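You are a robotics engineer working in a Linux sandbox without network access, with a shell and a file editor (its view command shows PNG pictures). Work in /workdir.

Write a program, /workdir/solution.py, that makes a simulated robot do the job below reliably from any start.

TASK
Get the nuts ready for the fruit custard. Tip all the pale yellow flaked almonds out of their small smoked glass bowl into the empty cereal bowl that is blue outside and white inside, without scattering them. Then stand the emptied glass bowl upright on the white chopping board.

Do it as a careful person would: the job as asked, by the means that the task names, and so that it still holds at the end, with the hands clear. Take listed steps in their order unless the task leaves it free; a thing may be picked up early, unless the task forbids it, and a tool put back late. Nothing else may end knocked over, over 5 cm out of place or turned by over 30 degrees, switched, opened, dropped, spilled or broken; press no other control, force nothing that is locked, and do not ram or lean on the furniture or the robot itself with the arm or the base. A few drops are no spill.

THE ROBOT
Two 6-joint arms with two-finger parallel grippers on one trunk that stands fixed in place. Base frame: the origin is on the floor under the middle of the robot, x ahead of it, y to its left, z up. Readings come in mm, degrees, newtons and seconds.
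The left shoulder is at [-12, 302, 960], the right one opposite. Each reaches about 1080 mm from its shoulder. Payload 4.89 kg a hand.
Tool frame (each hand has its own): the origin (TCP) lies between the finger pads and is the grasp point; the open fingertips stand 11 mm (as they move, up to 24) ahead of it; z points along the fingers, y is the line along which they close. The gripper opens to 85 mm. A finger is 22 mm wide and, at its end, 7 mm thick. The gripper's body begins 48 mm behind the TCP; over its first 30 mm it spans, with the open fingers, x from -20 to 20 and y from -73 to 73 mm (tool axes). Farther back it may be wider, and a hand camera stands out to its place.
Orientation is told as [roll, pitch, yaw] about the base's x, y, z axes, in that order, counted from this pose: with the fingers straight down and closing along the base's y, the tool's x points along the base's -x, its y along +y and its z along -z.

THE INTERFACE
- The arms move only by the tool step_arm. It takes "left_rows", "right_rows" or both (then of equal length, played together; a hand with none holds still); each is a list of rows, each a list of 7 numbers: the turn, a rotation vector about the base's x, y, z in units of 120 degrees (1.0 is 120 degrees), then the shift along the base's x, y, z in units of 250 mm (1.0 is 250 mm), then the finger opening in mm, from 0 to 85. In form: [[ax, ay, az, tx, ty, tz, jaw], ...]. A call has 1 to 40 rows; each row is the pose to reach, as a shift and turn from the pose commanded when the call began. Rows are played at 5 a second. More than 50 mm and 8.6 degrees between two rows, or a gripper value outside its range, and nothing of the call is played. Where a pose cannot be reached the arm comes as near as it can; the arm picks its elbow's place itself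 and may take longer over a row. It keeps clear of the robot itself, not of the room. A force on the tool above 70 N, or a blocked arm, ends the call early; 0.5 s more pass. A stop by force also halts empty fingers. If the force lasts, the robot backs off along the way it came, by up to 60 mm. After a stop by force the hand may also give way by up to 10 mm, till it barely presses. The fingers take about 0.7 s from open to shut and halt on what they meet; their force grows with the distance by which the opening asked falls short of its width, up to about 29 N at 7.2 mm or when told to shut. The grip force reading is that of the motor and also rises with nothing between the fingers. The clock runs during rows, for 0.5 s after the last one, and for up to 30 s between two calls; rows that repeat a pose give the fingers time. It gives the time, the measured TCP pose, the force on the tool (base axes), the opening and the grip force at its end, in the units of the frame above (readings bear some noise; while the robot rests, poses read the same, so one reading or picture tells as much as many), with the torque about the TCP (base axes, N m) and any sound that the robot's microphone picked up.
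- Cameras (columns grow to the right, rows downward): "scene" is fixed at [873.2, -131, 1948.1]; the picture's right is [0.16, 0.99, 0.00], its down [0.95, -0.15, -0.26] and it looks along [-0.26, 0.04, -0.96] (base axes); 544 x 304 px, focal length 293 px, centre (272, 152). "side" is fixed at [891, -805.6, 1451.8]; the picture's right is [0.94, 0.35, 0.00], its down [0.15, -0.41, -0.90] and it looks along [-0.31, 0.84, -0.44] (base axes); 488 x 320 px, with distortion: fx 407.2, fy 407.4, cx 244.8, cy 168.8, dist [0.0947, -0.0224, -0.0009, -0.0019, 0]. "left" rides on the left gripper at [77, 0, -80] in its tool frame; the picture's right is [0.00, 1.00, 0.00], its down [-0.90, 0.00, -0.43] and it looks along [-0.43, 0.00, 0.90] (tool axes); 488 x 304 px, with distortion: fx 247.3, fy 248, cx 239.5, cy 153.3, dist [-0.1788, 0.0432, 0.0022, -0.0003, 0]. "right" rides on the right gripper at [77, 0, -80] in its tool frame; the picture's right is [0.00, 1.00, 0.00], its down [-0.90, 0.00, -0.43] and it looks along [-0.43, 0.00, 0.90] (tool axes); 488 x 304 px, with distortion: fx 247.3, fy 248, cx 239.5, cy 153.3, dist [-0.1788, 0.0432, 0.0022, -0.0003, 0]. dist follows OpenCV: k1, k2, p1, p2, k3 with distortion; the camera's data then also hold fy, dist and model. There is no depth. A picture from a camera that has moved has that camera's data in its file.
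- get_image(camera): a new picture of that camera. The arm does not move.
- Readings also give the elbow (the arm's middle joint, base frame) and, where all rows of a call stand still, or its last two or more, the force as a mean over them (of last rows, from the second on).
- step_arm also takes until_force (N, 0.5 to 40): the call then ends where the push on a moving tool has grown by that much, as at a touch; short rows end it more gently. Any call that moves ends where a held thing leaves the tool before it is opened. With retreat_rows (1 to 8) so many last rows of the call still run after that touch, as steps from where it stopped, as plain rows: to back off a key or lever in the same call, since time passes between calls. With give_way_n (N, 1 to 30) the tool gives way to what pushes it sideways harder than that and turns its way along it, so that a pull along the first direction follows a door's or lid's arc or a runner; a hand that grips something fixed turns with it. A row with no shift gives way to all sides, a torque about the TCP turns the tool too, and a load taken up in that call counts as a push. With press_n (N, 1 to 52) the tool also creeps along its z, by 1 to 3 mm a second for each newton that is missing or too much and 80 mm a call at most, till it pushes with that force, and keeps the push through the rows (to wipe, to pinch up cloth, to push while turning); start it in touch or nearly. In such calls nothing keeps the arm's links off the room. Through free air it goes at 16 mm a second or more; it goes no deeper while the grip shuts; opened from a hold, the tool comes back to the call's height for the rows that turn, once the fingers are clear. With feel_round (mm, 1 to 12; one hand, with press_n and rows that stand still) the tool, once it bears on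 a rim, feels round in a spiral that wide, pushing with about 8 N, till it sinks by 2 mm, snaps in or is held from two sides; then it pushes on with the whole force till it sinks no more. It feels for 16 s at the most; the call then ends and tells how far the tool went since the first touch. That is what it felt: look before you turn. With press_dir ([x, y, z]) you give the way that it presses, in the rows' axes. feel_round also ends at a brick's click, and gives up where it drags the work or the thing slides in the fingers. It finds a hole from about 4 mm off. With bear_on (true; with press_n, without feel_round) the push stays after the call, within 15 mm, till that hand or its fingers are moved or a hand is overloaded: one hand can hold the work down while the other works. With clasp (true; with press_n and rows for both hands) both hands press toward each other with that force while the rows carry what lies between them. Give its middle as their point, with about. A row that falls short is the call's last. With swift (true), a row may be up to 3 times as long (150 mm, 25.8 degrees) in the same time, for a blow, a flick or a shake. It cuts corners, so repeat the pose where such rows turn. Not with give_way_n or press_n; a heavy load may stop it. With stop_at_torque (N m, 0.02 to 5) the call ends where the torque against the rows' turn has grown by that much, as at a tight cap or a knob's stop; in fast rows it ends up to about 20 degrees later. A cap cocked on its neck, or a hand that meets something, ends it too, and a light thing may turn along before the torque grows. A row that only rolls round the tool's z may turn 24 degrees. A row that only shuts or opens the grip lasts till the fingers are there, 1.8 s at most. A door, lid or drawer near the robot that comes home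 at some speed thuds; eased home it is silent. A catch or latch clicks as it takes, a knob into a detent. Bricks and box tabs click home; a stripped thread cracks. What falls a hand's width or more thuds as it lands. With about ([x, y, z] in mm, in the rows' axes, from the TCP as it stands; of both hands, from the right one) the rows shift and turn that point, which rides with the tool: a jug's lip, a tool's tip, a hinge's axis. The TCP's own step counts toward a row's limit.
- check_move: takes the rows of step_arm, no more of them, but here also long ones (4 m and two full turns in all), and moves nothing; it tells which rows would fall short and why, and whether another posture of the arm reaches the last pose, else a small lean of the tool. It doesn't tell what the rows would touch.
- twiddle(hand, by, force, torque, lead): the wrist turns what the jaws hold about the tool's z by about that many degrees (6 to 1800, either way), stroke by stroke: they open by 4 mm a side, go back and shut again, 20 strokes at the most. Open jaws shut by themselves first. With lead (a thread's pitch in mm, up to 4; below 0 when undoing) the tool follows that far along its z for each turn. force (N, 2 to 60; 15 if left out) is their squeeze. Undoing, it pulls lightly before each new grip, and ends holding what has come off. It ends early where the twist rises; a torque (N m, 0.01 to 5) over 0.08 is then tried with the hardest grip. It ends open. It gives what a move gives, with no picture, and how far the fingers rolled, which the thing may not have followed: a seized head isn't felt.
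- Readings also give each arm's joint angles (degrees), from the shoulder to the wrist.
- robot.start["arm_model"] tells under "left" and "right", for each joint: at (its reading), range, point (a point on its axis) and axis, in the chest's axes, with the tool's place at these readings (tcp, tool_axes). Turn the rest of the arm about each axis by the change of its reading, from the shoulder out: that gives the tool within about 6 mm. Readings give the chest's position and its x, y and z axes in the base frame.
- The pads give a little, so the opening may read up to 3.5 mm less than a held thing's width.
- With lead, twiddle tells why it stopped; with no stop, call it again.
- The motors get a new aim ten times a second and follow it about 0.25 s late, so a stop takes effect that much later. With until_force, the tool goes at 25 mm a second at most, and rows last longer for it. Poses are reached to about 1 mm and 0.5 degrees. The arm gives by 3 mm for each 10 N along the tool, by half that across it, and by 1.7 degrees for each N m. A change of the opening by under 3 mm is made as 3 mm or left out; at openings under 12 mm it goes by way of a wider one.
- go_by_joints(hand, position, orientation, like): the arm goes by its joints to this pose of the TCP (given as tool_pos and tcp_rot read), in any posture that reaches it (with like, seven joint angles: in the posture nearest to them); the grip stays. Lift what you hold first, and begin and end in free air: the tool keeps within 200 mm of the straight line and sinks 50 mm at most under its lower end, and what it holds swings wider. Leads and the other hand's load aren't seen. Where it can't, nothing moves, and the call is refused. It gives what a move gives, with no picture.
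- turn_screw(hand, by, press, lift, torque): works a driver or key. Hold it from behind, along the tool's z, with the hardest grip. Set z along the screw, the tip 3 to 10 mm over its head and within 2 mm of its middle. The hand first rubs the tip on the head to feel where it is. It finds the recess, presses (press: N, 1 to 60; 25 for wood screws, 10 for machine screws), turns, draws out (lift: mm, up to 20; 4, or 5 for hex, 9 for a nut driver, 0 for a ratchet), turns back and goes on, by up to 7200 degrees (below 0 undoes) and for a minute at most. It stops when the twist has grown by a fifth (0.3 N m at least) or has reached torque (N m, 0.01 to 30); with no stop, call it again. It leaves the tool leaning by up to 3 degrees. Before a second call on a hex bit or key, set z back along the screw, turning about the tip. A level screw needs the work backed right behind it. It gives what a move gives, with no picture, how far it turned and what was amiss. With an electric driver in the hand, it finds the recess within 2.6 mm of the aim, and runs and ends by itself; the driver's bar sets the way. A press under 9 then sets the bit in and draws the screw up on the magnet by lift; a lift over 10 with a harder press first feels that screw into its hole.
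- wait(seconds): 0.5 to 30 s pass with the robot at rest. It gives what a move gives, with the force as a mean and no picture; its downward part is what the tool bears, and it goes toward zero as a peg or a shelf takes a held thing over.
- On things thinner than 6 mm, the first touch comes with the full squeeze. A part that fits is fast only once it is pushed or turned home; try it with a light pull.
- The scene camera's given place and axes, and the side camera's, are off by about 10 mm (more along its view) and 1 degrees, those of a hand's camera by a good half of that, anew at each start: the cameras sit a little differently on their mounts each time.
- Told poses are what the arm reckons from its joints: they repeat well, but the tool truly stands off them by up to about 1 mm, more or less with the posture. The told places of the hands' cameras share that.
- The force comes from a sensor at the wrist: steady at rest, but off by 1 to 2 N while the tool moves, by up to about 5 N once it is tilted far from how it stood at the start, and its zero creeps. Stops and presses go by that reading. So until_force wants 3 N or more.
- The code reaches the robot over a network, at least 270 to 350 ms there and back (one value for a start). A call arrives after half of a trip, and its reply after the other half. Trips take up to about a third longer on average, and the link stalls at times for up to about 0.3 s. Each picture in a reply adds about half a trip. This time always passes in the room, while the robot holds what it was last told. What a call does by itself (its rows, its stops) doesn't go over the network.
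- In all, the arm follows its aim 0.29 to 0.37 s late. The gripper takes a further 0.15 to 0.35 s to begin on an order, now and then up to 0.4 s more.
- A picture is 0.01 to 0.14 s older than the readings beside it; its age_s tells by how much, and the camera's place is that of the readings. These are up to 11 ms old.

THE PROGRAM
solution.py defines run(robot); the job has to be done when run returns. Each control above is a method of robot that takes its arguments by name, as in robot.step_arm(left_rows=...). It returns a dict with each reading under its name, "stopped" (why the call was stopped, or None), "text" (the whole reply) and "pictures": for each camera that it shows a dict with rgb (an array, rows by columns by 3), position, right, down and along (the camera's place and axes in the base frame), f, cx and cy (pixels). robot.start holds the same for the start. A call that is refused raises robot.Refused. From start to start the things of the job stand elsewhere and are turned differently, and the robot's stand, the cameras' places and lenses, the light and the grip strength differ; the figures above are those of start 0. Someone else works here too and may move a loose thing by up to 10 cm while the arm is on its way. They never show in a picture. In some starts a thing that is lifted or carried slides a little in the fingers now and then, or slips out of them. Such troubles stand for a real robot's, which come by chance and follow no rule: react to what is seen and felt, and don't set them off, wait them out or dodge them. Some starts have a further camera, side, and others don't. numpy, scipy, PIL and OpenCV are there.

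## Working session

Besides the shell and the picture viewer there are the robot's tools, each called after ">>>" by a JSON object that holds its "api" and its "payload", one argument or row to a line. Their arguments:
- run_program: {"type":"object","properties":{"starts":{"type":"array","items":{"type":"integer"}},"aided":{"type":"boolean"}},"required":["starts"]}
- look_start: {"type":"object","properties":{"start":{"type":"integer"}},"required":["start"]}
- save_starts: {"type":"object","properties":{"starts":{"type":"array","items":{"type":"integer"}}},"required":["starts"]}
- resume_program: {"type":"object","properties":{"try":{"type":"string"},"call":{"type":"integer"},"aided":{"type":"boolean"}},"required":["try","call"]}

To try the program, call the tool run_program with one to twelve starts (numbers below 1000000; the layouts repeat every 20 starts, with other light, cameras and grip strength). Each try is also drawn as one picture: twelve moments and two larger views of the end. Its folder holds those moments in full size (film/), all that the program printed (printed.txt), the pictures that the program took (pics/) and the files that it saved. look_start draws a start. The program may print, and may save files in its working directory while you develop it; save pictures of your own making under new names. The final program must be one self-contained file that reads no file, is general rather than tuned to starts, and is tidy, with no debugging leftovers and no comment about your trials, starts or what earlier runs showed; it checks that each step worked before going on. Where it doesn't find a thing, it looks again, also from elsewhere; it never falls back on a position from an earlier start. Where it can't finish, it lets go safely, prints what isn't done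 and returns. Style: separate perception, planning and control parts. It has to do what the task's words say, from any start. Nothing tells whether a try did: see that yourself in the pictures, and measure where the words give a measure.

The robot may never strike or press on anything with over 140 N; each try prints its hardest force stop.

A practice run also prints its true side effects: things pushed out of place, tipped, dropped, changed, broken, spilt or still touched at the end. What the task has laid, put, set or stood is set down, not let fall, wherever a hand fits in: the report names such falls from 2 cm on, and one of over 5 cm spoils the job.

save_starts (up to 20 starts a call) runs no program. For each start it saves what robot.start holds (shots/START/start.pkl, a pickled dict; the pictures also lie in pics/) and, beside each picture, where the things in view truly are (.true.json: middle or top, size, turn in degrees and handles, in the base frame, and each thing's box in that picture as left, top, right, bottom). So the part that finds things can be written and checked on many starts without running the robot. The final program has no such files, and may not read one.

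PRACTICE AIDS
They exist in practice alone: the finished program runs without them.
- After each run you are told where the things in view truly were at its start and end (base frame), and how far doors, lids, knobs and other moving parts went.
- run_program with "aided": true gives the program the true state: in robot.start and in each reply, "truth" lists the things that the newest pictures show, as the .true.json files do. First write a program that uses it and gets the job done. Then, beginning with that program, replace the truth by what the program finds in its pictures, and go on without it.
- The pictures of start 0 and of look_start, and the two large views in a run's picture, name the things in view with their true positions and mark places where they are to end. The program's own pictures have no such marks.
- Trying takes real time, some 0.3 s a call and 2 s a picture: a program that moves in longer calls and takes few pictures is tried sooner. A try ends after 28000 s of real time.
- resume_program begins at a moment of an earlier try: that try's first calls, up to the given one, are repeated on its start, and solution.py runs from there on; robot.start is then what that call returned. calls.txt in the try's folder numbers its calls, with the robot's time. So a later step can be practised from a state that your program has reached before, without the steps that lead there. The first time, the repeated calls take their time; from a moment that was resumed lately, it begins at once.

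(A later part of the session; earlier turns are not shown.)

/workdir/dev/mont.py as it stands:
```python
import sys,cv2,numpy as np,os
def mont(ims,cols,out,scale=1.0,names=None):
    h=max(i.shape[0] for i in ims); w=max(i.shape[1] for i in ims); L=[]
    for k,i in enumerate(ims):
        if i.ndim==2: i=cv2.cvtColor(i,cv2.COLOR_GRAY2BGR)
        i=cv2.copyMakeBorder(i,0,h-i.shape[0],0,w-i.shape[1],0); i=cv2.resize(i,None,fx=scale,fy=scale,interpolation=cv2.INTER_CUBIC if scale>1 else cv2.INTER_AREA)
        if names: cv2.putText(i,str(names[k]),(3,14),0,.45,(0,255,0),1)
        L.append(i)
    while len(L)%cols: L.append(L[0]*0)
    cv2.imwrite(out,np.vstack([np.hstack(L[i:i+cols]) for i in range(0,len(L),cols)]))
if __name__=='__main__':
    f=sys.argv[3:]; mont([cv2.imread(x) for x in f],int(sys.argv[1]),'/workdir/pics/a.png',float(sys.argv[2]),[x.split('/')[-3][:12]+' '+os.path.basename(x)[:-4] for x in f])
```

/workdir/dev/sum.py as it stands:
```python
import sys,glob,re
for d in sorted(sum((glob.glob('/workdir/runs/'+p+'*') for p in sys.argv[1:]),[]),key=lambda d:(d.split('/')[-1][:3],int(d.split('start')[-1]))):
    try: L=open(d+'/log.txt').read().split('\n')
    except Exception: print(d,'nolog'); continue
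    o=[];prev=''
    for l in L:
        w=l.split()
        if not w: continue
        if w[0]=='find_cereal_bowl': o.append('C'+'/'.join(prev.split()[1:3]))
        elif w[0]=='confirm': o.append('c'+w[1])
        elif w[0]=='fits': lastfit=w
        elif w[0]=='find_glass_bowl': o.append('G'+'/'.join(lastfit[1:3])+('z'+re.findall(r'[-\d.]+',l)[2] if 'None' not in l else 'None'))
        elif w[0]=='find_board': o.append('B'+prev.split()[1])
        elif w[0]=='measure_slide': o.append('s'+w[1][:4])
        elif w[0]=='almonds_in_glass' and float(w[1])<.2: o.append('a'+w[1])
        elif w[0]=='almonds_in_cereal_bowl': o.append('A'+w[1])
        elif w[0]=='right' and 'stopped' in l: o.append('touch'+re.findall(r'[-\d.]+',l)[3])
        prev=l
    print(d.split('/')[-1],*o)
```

```bash
cd /workdir && python3 dev/sum.py 011 && cat > dev/ends.py <<'E'
import sys,glob,cv2; sys.path.insert(0,'/workdir/dev')
from mont import mont
ims=[];n=[]
for d in sorted(sum((glob.glob('/workdir/runs/'+p+'*') for p in sys.argv[1:]),[]),key=lambda d:int(d.split('start')[-1])):
    f=sorted(glob.glob(d+'/pics/*_right.png')); k=d.split('start')[-1]
    a=cv2.imread(f[-1]); b=[x for x in f]
    ims+= [a[:, 110:440], cv2.imread(f[-3])[:, 60:390]]; n+=[k,k]
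mont(ims,6,'/workdir/pics/a.png',0.95,n)
E
python3 dev/ends.py 011
```

```text
011_start40 B0.90/0.50 C0.67/0.17 G0.45/0.08z952.1 G0.46/0.12z951.4 s0.62 s3.87 c0.46 s3.75 a0.000 s6.00 B0.79/0.45 touch964.0 a0.000 G0.61/0.08z964.5 B0.86/0.44 a0.000 C0.60/0.15 A1.000
011_start41 B0.90/0.46 C0.82/0.31 G0.54/0.11z951.8 G0.46/0.10z951.4 s1.87 s-0.2 c0.43 s5.37 a0.000 s9.50 B0.78/0.46 touch967.1 a0.000 G0.68/0.05z964.1 B0.83/0.42 a0.000 C0.68/0.43 A1.000
011_start42 B0.87/0.42 C0.78/0.23 G0.45/0.08z949.9 G0.43/0.09z949.9 s-3.2 s7.50 c0.38 s13.0 a0.000 s18.6 B0.72/0.40 touch976.9 a0.000 G0.63/0.04z962.2 B0.81/0.41 a0.000 C0.68/0.20 A1.000
011_start44 B0.92/0.45 C0.81/0.49 G0.47/0.07z951.4 G0.40/0.10z949.5 s-0.3 s-1.7 c0.38 s-1.7 a0.000 s0.25 B0.76/0.40 touch958.1 a0.000 G0.66/0.06z963. B0.87/0.40 a0.000 C0.62/0.40 A0.986
011_start45 B0.81/0.61 C0.81/0.52 G0.41/0.08z952.1 G0.41/0.11z950.2 s-4.0 s4.25 c0.37 s3.12 a0.000 s16.3 B0.58/0.58 touch974.1 a0.000 G0.55/0.05z964.1 B0.73/0.67 a0.000 C0.71/0.41 A1.000
011_start46 B0.93/0.46 C0.77/0.41 G0.42/0.09z951.4 G0.45/0.10z951. s2.25 s9.12 c0.42 s17.6 a0.000 s31.7 B0.84/0.40 touch983.0 a0.000 G0.58/0.07z962.6 B0.89/0.41 a0.000 C0.65/0.47 A1.000
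011_start47 B0.94/0.44 C0.78/0.44 G0.43/0.09z951.8 G0.42/0.09z951. s0.00 s-0.8 c0.48 s-1.0 a0.000 s1.50 B0.86/0.41 touch959.3 a0.000 G0.63/0.04z964.1 B0.89/0.38 a0.000 C0.69/0.42 A0.986
011_start48 B0.89/0.50 C0.82/0.43 G0.51/0.08z952.9 G0.43/0.09z952.1 s2.62 s1.50 c0.47 s2.62 a0.000 s2.62 B0.68/0.57 touch961.3 a0.000 G0.67/0.06z964.5 B0.82/0.57 a0.000 C0.68/0.52 A0.972
011_start49 B0.91/0.52 C0.76/0.48 G0.47/0.08z949.9 G0.39/0.09z950.6 s0.50 s7.87 c0.36 s7.62 a0.000 s8.37 B0.82/0.45 touch959.9 a0.000 G0.69/0.07z962.6 B0.87/0.50 a0.000 C0.59/0.17 A0.889
011_start50 B0.87/0.42 C0.87/0.57 G0.50/0.09z950.6 G0.45/0.09z951. s1.00 s0.12 c0.35 s-0.1 a0.000 s1.12 B0.60/0.41 touch959.5 a0.000 G0.68/0.05z963. B0.80/0.42 a0.000 C0.71/0.39 A0.986
```

View /workdir/pics/a.png

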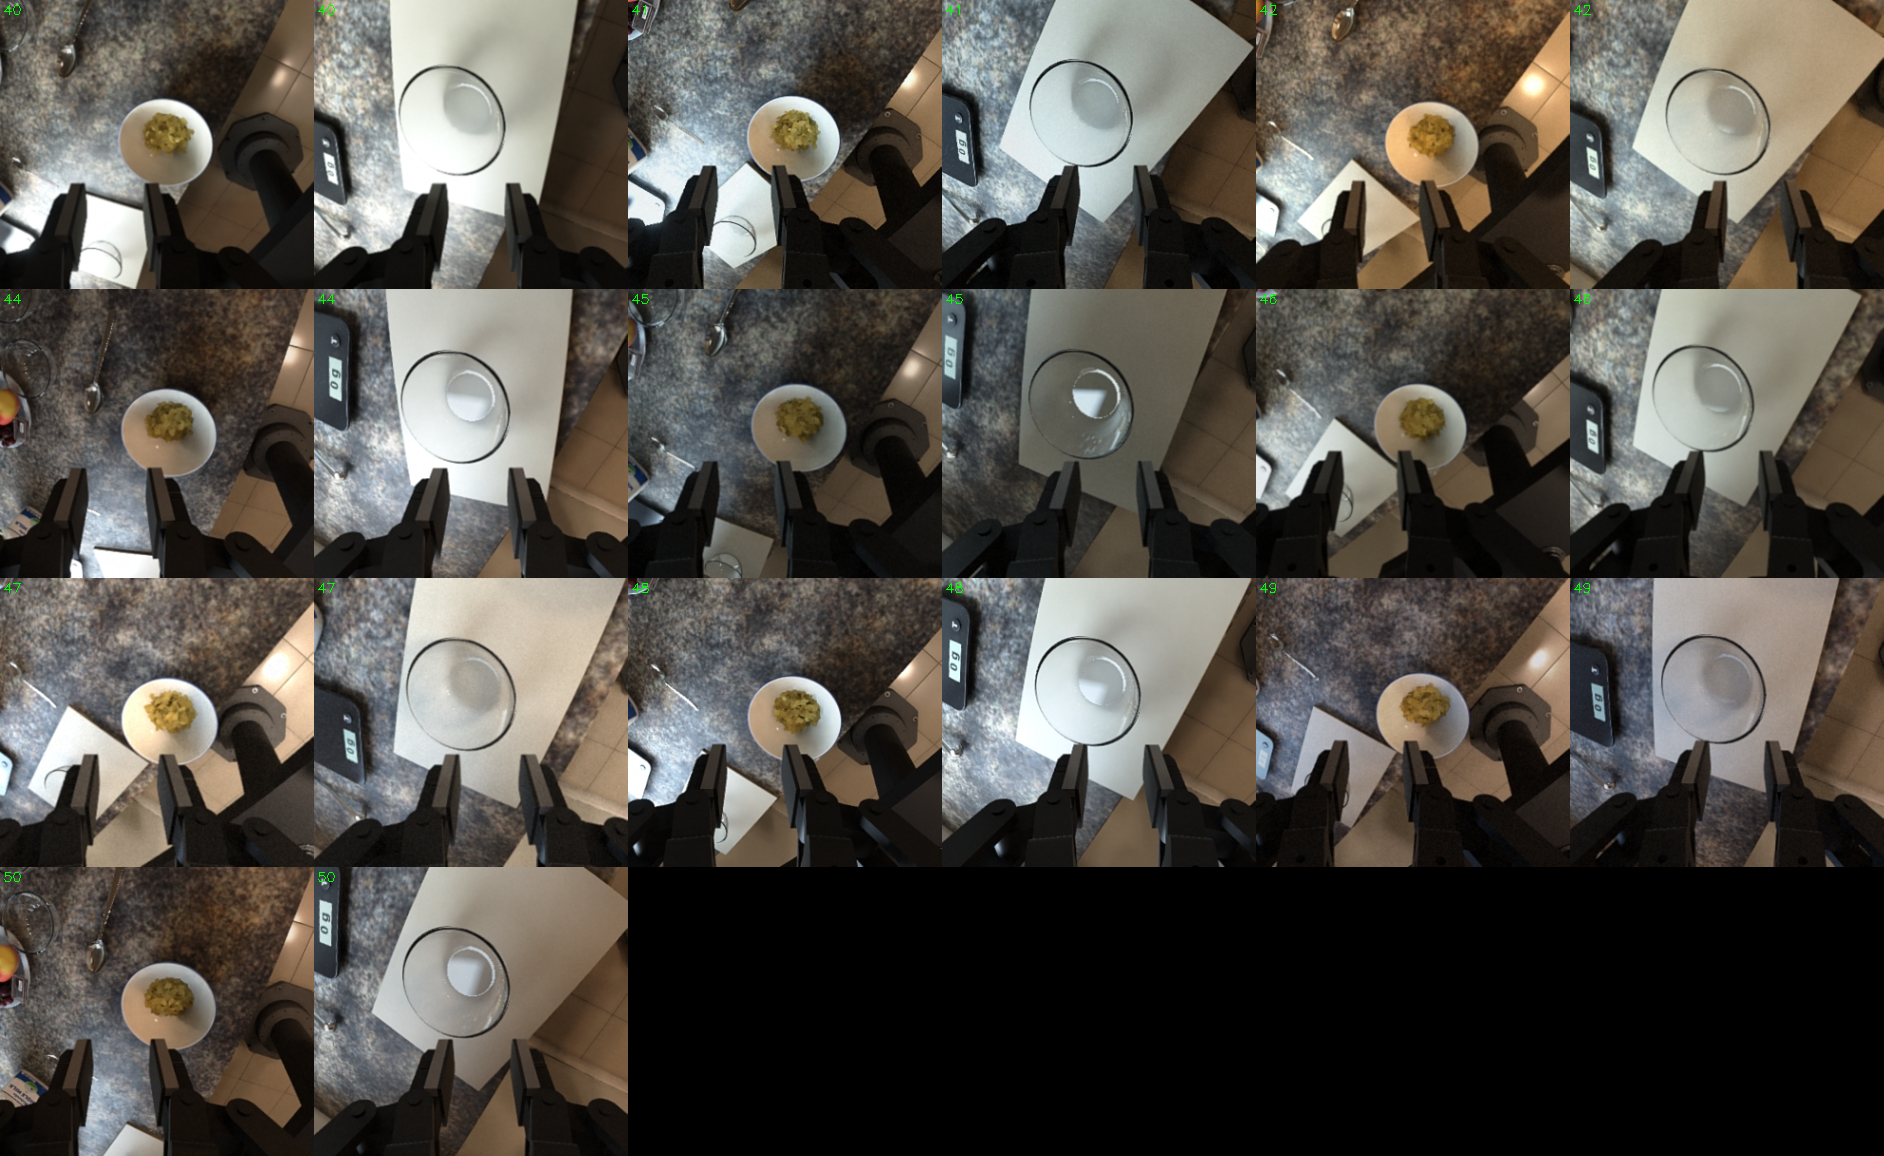

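```bash
cd /workdir && python3 dev/mont.py 3 1.2 $(for s in 45 48 50; do ls runs/011_start$s/pics/*_left.png | tail -3; done); cat runs/011_start46/log.txt | grep -E "^right|slide" | cut -c1-120
```

```text
right t 15.4 [534.6, -175.6, 1227.5] open 85.2 F [-1.3, -0.3, 0.2] q [9, -6, 0, 88, 98, 82, -116] 
right t 19.4 [714.8, -244.2, 1218.1] open 85.2 F [-0.9, -0.3, 0.4] q [1, 15, 0, 68, 98, 83, -113] 
right t 22.6 [779.3, -142.5, 1082.4] open 85.2 F [-1.1, 0.2, -0.1] q [10, 28, 0, 69, 114, 86, -104] 
right t 25.4 [778.4, -82.0, 991.3] open 23.6 F [-0.9, -0.4, -0.1] q [15, 35, 0, 72, 124, 88, -95] 
right t 27.4 [779.5, -81.2, 982.9] open 23.6 F [-1.7, -0.3, 0.3] q [15, 35, 0, 73, 125, 88, -95] 
right t 30.2 [790.2, -77.4, 948.1] open 23.6 F [-1.3, 0.0, 0.0] q [15, 38, 0, 73, 128, 88, -94] 
right t 32.6 [790.1, -77.4, 948.3] open 4.3 F [-1.6, -0.4, 0.7] q [15, 38, 0, 73, 128, 89, -94] 
    measure_slide 2.250 cpu 0.0
right t 34.5 [790.0, -77.5, 963.1] open 4.3 F [-0.5, -0.2, -2.0] q [15, 38, 0, 72, 127, 88, -94] 
right t 36.2 [789.7, -77.2, 1041.8] open 4.3 F [-1.0, -0.3, -2.2] q [15, 35, 0, 65, 117, 89, -94] 
right t 41.0 [430.9, -36.8, 1071.1] open 4.0 F [-0.2, 0.0, -2.5] q [28, 4, 0, 96, 98, 82, -18] 
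    measure_slide 9.125 cpu 0.0
right t 51.9 [521.7, -128.9, 1066.9] open 3.6 F [-2.7, -1.0, -6.8] q [0, 47, 0, 68, 2, 48, -106] 
    measure_slide 17.625 cpu 0.0
right t 57.2 [422.2, -32.1, 1056.4] open 3.6 F [-0.4, -0.1, -1.1] q [40, 5, 0, 99, 106, 107, -6] 
right t 61.4 [467.6, 148.9, 1005.0] open 4.0 F [-1.1, -0.2, -1.3] q [46, 23, 0, 88, 127, 97, -67] 
    measure_slide 31.750 cpu 0.0
right t 65.4 [465.3, 147.7, 983.0] open 3.6 F [-1.0, -0.1, 0.2] q [46, 24, 0, 91, 130, 97, -67] stopped in row 7 (right 
right t 67.5 [465.3, 147.7, 983.1] open 30.0 F [-0.9, -0.2, -0.3] q [46, 24, 0, 91, 130, 97, -67] 
right t 69.9 [453.0, 142.6, 1082.2] open 30.0 F [-1.3, -0.2, -0.7] q [46, 18, 0, 83, 117, 97, -67] 
right t 75.8 [537.9, -173.2, 1227.9] open 30.0 F [-1.3, 0.2, -0.5] q [9, -5, 0, 88, 98, 82, -116] 
```

View /workdir/pics/a.png

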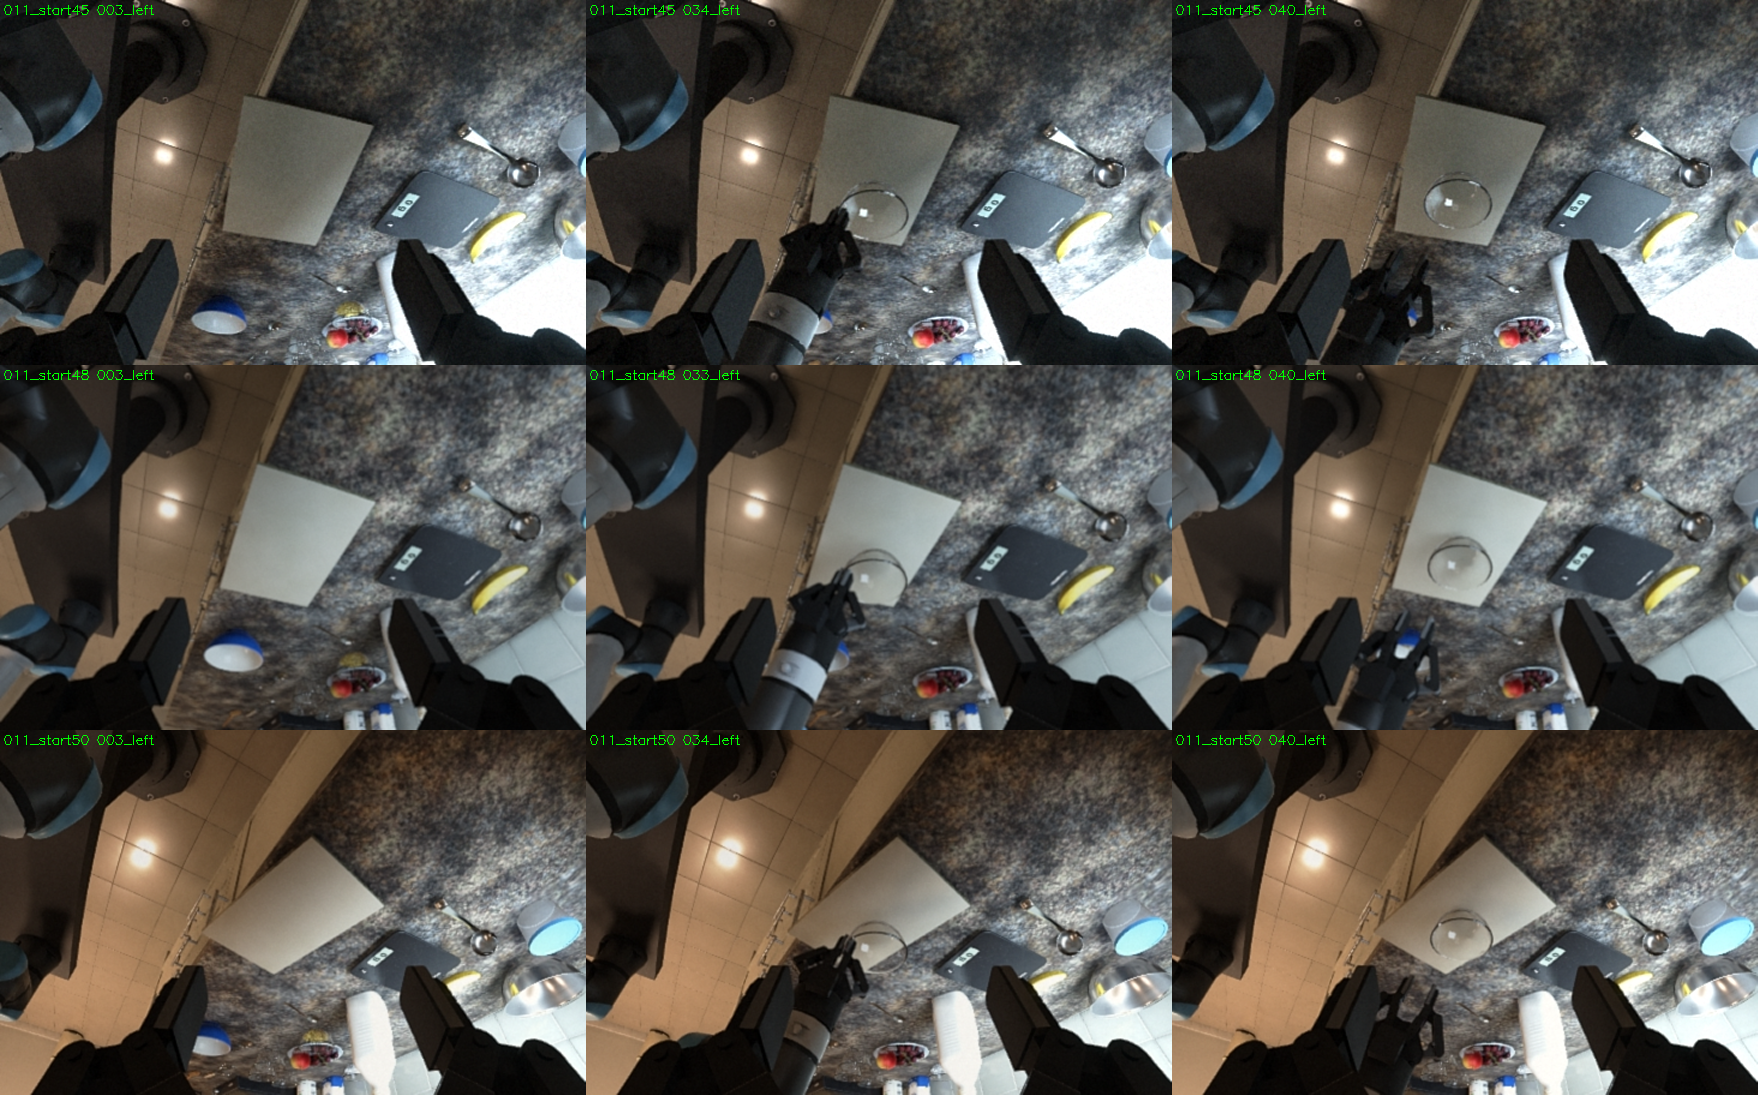

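```bash
cd /workdir && ls && ls dev && wc -l dev/part*.py && cat dev/part0_head.py dev/part1_see.py
```

```text
dev
pics
runs
shots
solution.py
start0
summ.py
across.py
aided1.py
aided2.py
base.py
build.sh
cache.py
data.py
ends.py
kin.py
lib.py
mont.py
old_part0.py
old_part1.py
p0.py
part0_head.py
part1_see.py
part2_plan.py
part3_control.py
slides.sh
study.py
sum.py
t1.py
t10.py
t11.py
t12.py
t13.py
t14.py
t15.py
t16.py
t17.py
t2.py
t3.py
t4.py
t5.py
t6.py
t7.py
t8.py
t9.py
trace.py
view.py
   96 dev/part0_head.py
  294 dev/part1_see.py
  121 dev/part2_plan.py
  383 dev/part3_control.py
  894 total
"""Tip the flaked almonds into the cereal bowl, then stand their glass bowl on the chopping board.

The glass bowl is wider than the jaws, so the right hand pinches its wall and tips it over the
opposite lip. Lengths are in mm and angles in degrees, in the base frame unless said otherwise.
"""
import itertools
from collections import namedtuple

import cv2
import numpy as np
from scipy.spatial.transform import Rotation

# The things of the job. The glass bowl is measured at the dark line that shows along its rim.
GLASS_RADIUS = 54.0
GLASS_HEIGHT = 51.0
GLASS_WALL_LEAN = 17.0            # of the wall below the rim, from the vertical
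HEAP_HEIGHT = 22.0
CEREAL_RADIUS = 74.0
CEREAL_HEIGHT = 68.0
BOARD_SIZE = (300.0, 200.0)
BOARD_HEIGHT = 12.0
USUAL_WORKTOP = 900.0             # only seeds the search: the height is then measured
WORKSPACE_MIDDLE, WORKSPACE_REACH = (650.0, 0.0), 600.0

# The hand, in its tool frame.
FULL_OPENING = 85.0
FINGER_WIDTH = 22.0
PAD_LENGTH = 37.5
TIP_OPEN, TIP_SHUT = 11.0, 24.0

ALMOND_YELLOW = 0.45              # least value of View.yellow on an almond

UP = np.array([0.0, 0.0, 1.0])
LEFT = np.array([0.0, 1.0, 0.0])
FINGERS_DOWN = np.diag([-1.0, 1.0, -1.0])

Pose = namedtuple("Pose", "point axes")


class Trouble(Exception):
    """The job cannot go on."""


class Setback(Trouble):
    """A step has failed, but the hand is empty and can fetch the glass bowl again."""


# ---------------------------------------------------------------------------------- geometry

def heading(azimuth):
    return np.array([np.cos(np.radians(azimuth)), np.sin(np.radians(azimuth)), 0.0])


def azimuth_of(vector):
    return np.degrees(np.arctan2(vector[1], vector[0]))


def turn(axis, angle):
    return Rotation.from_rotvec(np.radians(angle) * np.asarray(axis, float)).as_matrix()


def ring(count):
    return np.array([heading(360.0 * k / count) for k in range(count)])


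def apart(a, b):
    """Distance between two points as seen from above."""
    return np.hypot(a[0] - b[0], a[1] - b[1])


def at_height(point, height):
    return np.array([point[0], point[1], height], float)


def compose(a, b):
    return Pose(a.point + a.axes @ b.point, a.axes @ b.axes)


def inverse(pose):
    return Pose(-pose.axes.T @ pose.point, pose.axes.T)


def shifted(pose, shift):
    return Pose(pose.point + shift, pose.axes)


def tool_pose(reading, hand):
    angles = Rotation.from_euler("xyz", reading[hand + "_tcp_rot"], degrees=True)
    return Pose(np.array(reading[hand + "_tool_pos"], float), angles.as_matrix() @ FINGERS_DOWN)


def camera_pose(picture):
    axes = np.column_stack([picture["right"], picture["down"], picture["along"]])
    return Pose(np.array(picture["position"], float), axes)


# -------------------------------------------------------------------------------- perception

class Mount:
    """Where a hand's camera sits in the tool frame: as told, and how far it is off that."""

    def __init__(self, start, hand):
        self.told = compose(inverse(tool_pose(start, hand)), camera_pose(start["pictures"][hand]))
        self.error = np.zeros(3)


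class View:
    """A picture with its camera model. Whatever it does not show is sampled as NaN."""

    def __init__(self, picture, mount=None, opening=FULL_OPENING):
        self.camera = camera_pose(picture)
        self.lens = np.array([[picture["f"], 0, picture["cx"]],
                              [0, picture.get("fy", picture["f"]), picture["cy"]], [0, 0, 1]])
        self.distortion = np.array(picture.get("dist", np.zeros(5)), float)
        rgb = cv2.GaussianBlur(picture["rgb"].astype(np.float32), (0, 0), 0.7)
        red, green, blue = np.moveaxis(np.log(rgb + 8), 2, 0)
        self.whole = np.log(rgb.mean(axis=2) + 6)
        self.light = self.whole.copy()
        self.yellow = green - blue - np.abs(red - green - 0.05)
        self.red = red - green
        self.blue = blue - red
        if mount is not None:
            self.tool = compose(self.camera, inverse(mount.told))
            self.camera = shifted(self.camera, self.tool.axes @ mount.error)
            fingers = self._finger_mask(shifted(mount.told, mount.error), opening)
            for image in (self.light, self.yellow, self.red, self.blue):
                image[fingers] = np.nan

    def _finger_mask(self, camera, opening):
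        """The pixels whose rays meet a finger or its links, each taken as a box."""
        rows, columns = self.light.shape
        pixels = np.dstack(np.meshgrid(np.arange(columns), np.arange(rows))).astype(np.float32)
        flat = cv2.undistortPoints(pixels.reshape(-1, 1, 2), self.lens, self.distortion)[:, 0]
        rays = camera.axes @ np.vstack([flat.T, np.ones(len(flat))])
        tip = TIP_SHUT - (TIP_SHUT - TIP_OPEN) * (opening / FULL_OPENING) ** 2
        boxes = [[[-13, opening / 2 - 2, -60], [13, opening / 2 + 16, tip + 2]],
                 [[-22, opening / 2, -80], [22, 80, tip - 32]]]
        mask = np.zeros(len(flat), bool)
        for box, side in itertools.product(boxes, (-1, 1)):
            hits = (np.array(box) * [1, side, 1] - camera.point)[:, :, None] / (rays + 1e-9)
            mask |= hits.min(axis=0).max(axis=0) < hits.max(axis=0).min(axis=0)
        return mask.reshape(rows, columns)

    def sample(self, image, points):
        """The image's values at a two-dimensional array of points in the room."""
        local = (points - self.camera.point) @ self.camera.axes
        depth = np.maximum(local[..., 2], 1.0)
        x, y = local[..., 0] / depth, local[..., 1] / depth
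        k1, k2, p1, p2, k3 = self.distortion
        r2 = x * x + y * y
        gain = 1 + r2 * (k1 + r2 * (k2 + r2 * k3))
        u = self.lens[0, 0] * (x * gain + 2 * p1 * x * y + p2 * (r2 + 2 * x * x)) + self.lens[0, 2]
        v = self.lens[1, 1] * (y * gain + p1 * (r2 + 2 * y * y) + 2 * p2 * x * y) + self.lens[1, 2]
        u = np.where((local[..., 2] > 10) & (r2 < 2.5), u, -9.0)
        return cv2.remap(image, u.astype(np.float32), v.astype(np.float32), cv2.INTER_LINEAR,
                         borderValue=float("nan"))


class Area:
    """A level square of cells, on which pictures are laid out as if seen from above."""

    def __init__(self, middle, reach, cell):
        self.cell = cell
        self.points = np.asarray(middle, float) + self.offsets(reach)

    def offsets(self, reach):
        steps = np.arange(-int(reach / self.cell), int(reach / self.cell) + 1) * self.cell
        x, y = np.meshgrid(steps, steps, indexing="ij")
        return np.dstack([x, y, np.zeros_like(x)])

    def disc(self, radius):
        return np.linalg.norm(self.offsets(radius), axis=2) <= radius

    def peaks(self, score, least, spacing):
        """The places that score at least so much, best first."""
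        score = score.copy()
        while score.max() >= least:
            place = self.points[np.unravel_index(score.argmax(), score.shape)]
            yield place
            score[np.linalg.norm(self.points - place, axis=2) < spacing] = -np.inf


def correlate(image, kernel):
    return cv2.filter2D(np.nan_to_num(image).astype(np.float32), -1, kernel.astype(np.float32),
                        borderType=cv2.BORDER_CONSTANT)


def mean_under(image, mask, least_seen=0.3):
    """The mean of what is seen under a mask, with the mask laid on every cell in turn."""
    seen = correlate(np.isfinite(image), mask)
    return correlate(image, mask) / np.maximum(seen, least_seen * mask.sum())


def maximise(score, start, spans, steps):
    """Search a grid about the start, then ever finer grids about the best so far."""
    best, spans, steps = (np.array(values, float) for values in (start, spans, steps))
    for _ in range(4):
        ranges = [np.arange(-round(span / step), round(span / step) + 1) * step
                  for span, step in zip(spans, steps)]
        trials = best + np.array(list(itertools.product(*ranges)))
        scores = np.concatenate([score(trials[k:k + 500]) for k in range(0, len(trials), 500)])
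        best, spans, steps = trials[scores.argmax()], np.minimum(spans, steps), steps / 2
    return best, scores.max()


def pad_edges():
    """Points on the edges of the wide open pads, each with the way to its brighter side."""
    points, brighter = [], []
    x, tip, root = FINGER_WIDTH / 2, TIP_OPEN, TIP_OPEN - PAD_LENGTH
    for side in (-1, 1):
        face, rubber, back = (side * (FULL_OPENING / 2 + depth) for depth in (0, 1, 7.5))
        for a, b, way in (((2 - x, face, tip), (x - 2, face, tip), (0, 0, 1)),
                          ((-x, face, tip - 2), (-x, face, root + 4), (-1, 0, 0)),
                          ((x, rubber, tip - 2), (x, rubber, root + 2), (0, side, 0)),
                          ((x, back, tip - 12), (x, back, root + 2), (0, -side, 0))):
            points.extend(np.linspace(a, b, 12))
            brighter.extend([way] * 12)
    return np.array(points), np.array(brighter, float)


def measure_mount_error(view):
    """How far a hand's camera sits off its place, from where it sees its own open pads."""
    points, brighter = (part @ view.tool.axes.T for part in pad_edges())
    points += view.tool.point
    rays = points - view.camera.point
    rays /= np.linalg.norm(rays, axis=1, keepdims=True)
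    aside = 0.7 * brighter / np.linalg.norm(np.cross(brighter, rays), axis=1, keepdims=True)

    def contrast(errors):
        moved = points - (errors @ view.tool.axes.T)[:, None]
        rise = view.sample(view.whole, moved + aside) - view.sample(view.whole, moved - aside)
        return np.nan_to_num(np.tanh(rise / 0.5)).mean(axis=1)

    error, quality = maximise(contrast, np.zeros(3), (15, 15, 22), (1.5, 1.5, 2))
    return error if quality > 0.4 else np.zeros(3)


def heap_score(view, area):
    """High where a round yellow patch of the heap's size lies, with no yellow or red round it."""
    yellow = view.sample(view.yellow, area.points)
    red = view.sample(view.red, area.points)
    offsets = area.offsets(62)
    radius = np.linalg.norm(offsets, axis=2)
    inside, outside = [], []
    for way in ring(6):
        sector = offsets @ way >= 0.85 * radius
        inside.append(mean_under(yellow, sector & (radius > 10) & (radius < 28)))
        outside.append(mean_under(yellow, sector & (radius > 46) & (radius < 62)))
    reddish = mean_under(np.maximum(red - 0.4, 0), area.disc(40))
    return np.min(inside, axis=0) - np.max(outside, axis=0).clip(0) - 2 * reddish


def outline_score(view, area, depth_inside):
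    """High where a bright, plain patch has the given outline.

    depth_inside holds one mask for each way that the thing may be turned: how far each cell lies
    inside the outline. Each cell of the result has the score of its best mask.
    """
    light = view.sample(view.light, area.points)
    almonds = np.nan_to_num(view.sample(view.yellow, area.points)) > ALMOND_YELLOW
    light[cv2.dilate(almonds.astype(np.uint8), area.disc(8).astype(np.uint8)) > 0] = np.nan
    slope = np.array(np.gradient(light, area.cell))
    steepness = np.hypot(*slope)
    slope /= np.hypot(steepness, 0.02)
    rough = np.tanh((steepness / 0.04) ** 2)
    scores = []
    for depth in depth_inside:
        edge = np.maximum(1 - np.abs(depth) / area.cell, 0)
        edge /= edge.sum()
        inward = np.gradient(depth, area.cell)
        seen = np.maximum(correlate(np.isfinite(rough), edge), 0.8)
        fit = sum(correlate(slope[k], edge * inward[k]) for k in (0, 1)) / seen
        scores.append(fit - 0.6 * mean_under(rough, depth > 12))
    return np.max(scores, axis=0)


def cereal_score(view, area):
    radius = np.linalg.norm(area.offsets(CEREAL_RADIUS + 10), axis=2)
    return outline_score(view, area, [CEREAL_RADIUS - radius])


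def board_score(view, area):
    offsets = area.offsets(np.hypot(*BOARD_SIZE) / 2 + 10)
    return outline_score(view, area, [
        np.minimum(BOARD_SIZE[0] / 2 - np.abs(offsets @ heading(angle)),
                   BOARD_SIZE[1] / 2 - np.abs(offsets @ heading(angle + 90)))
        for angle in range(0, 180, 3)])


def likely_places(score, views, height):
    """The best places for a thing by all views, allowing for cameras that are a little off."""
    area = Area(at_height(WORKSPACE_MIDDLE, height), WORKSPACE_REACH, 5)
    slack = area.disc(20).astype(np.uint8)
    maps = [score(view, area).clip(0) for view in views]
    agreed = sum(0.7 * cv2.dilate(each, slack) + 0.3 * each for each in maps)
    return itertools.islice(area.peaks(agreed, 0.15, 100), 3)


def find_heap(view, guess):
    area = Area(guess, 200, 3)
    return next(area.peaks(heap_score(view, area), 0.15, 50), None)


def find_board(view, guess):
    area = Area(guess, 320, 4)
    return next(area.peaks(board_score(view, area), 0.45, 50), None)


def circle_fits(score, guess, upward):
    """The few best places of a level circle near the guess, each with its score."""
    area = Area(guess, 120, 2.5)
    coarse = np.array([score(row) for row in area.points])
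    return [maximise(score, place, (4, 4, upward), (2, 2, 3))
            for place in itertools.islice(area.peaks(coarse, -1, 15), 5)]


def cereal_rim_score(view, centres):
    """How much of a rim shows at each place: a plain inside that ends in blue or in the dark."""
    def at(image, beyond):
        return view.sample(image, centres[:, None] + outward * (CEREAL_RADIUS + beyond))

    outward = ring(60)
    inside = [at(view.light, beyond) for beyond in (-6, -12, -18)]
    plain = np.exp(-((inside[0] - 2 * inside[1] + inside[2]) / 0.2) ** 2)
    bluer = np.tanh((np.maximum(at(view.blue, -1), at(view.blue, 0.5)) - at(view.blue, -6)) / 0.15)
    darker = np.tanh((inside[0] - at(view.light, 2)) / 0.4)
    rim = plain * (0.7 * np.maximum(bluer, darker) + 0.3 * np.minimum(bluer, darker))
    return np.nan_to_num(rim * (at(view.yellow, -6) < ALMOND_YELLOW)).mean(axis=1)


def find_cereal_bowl(view, guess):
    """The middle of the cereal bowl's rim near the guess, if nearly all of that rim shows."""
    fits = circle_fits(lambda centres: cereal_rim_score(view, centres), guess, 3)
    centre, quality = max(fits, key=lambda fit: fit[1])
    return at_height(centre, guess[2]) if quality > 0.38 else None


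def confirm_cereal_bowl(view, expected):
    """The middle of the cereal bowl's rim, if a good part of it shows just where expected."""
    centre, quality = maximise(lambda centres: cereal_rim_score(view, centres),
                               expected, (8, 8, 3), (2, 2, 3))
    return at_height(centre, expected[2]) if quality > 0.18 else None


def glass_rim_score(view, centres, axes):
    """How well the glass bowl's rim, a thin dark line, shows at each of these places."""
    outward = ring(90) @ axes.T
    points = centres[:, None] + GLASS_RADIUS * outward
    aside = np.cross(points - view.camera.point, np.cross(axes[:, 2], outward))
    aside *= 2.2 / np.linalg.norm(aside, axis=2, keepdims=True)
    beside = np.minimum(view.sample(view.light, points + aside),
                        view.sample(view.light, points - aside))
    darker = np.maximum(beside - view.sample(view.light, points), -0.05)
    return np.nan_to_num(np.tanh(darker / 0.5)).mean(axis=1)


def almond_share(view, points):
    """The share of these points that look like almonds, among those that are in view."""
    yellow = view.sample(view.yellow, points)
    return (yellow > ALMOND_YELLOW).sum() / max(np.isfinite(yellow).sum(), 1)


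def almonds_in_glass(view, glass):
    """How much of the glass bowl's inner face is covered with almonds."""
    face = np.array([ring(48) * radius + UP * (GLASS_HEIGHT - 3) * ((radius / 52) ** 3.5 - 1)
                     for radius in range(6, 48, 3)])
    return almond_share(view, glass.point + face @ glass.axes.T)


def almonds_in_cereal_bowl(view, rim):
    """How much of the cereal bowl's bottom is covered with almonds."""
    bottom = rim - UP * (CEREAL_HEIGHT - 15)
    return almond_share(view, bottom + np.array([ring(24) * radius for radius in (8, 16, 24)]))


def find_glass_bowl(view, guess):
    """The middle of an upright glass bowl's rim near the guess, or None. A filled one wins."""
    fits = circle_fits(lambda centres: glass_rim_score(view, centres, np.eye(3)), guess, 12)
    return max((centre for centre, quality in fits if quality > 0.18), default=None,
               key=lambda centre: almonds_in_glass(view, Pose(centre, np.eye(3))))


def measure_slide(view, glass):
    """How far along the fingers the held bowl is from this pose, or None if it does not show."""
    slide, quality = maximise(
        lambda slides: glass_rim_score(view, glass.point + slides * view.tool.axes[:, 2], glass.axes),
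        [10], [20], [1])
    return slide[0] if quality > 0.1 else None
```

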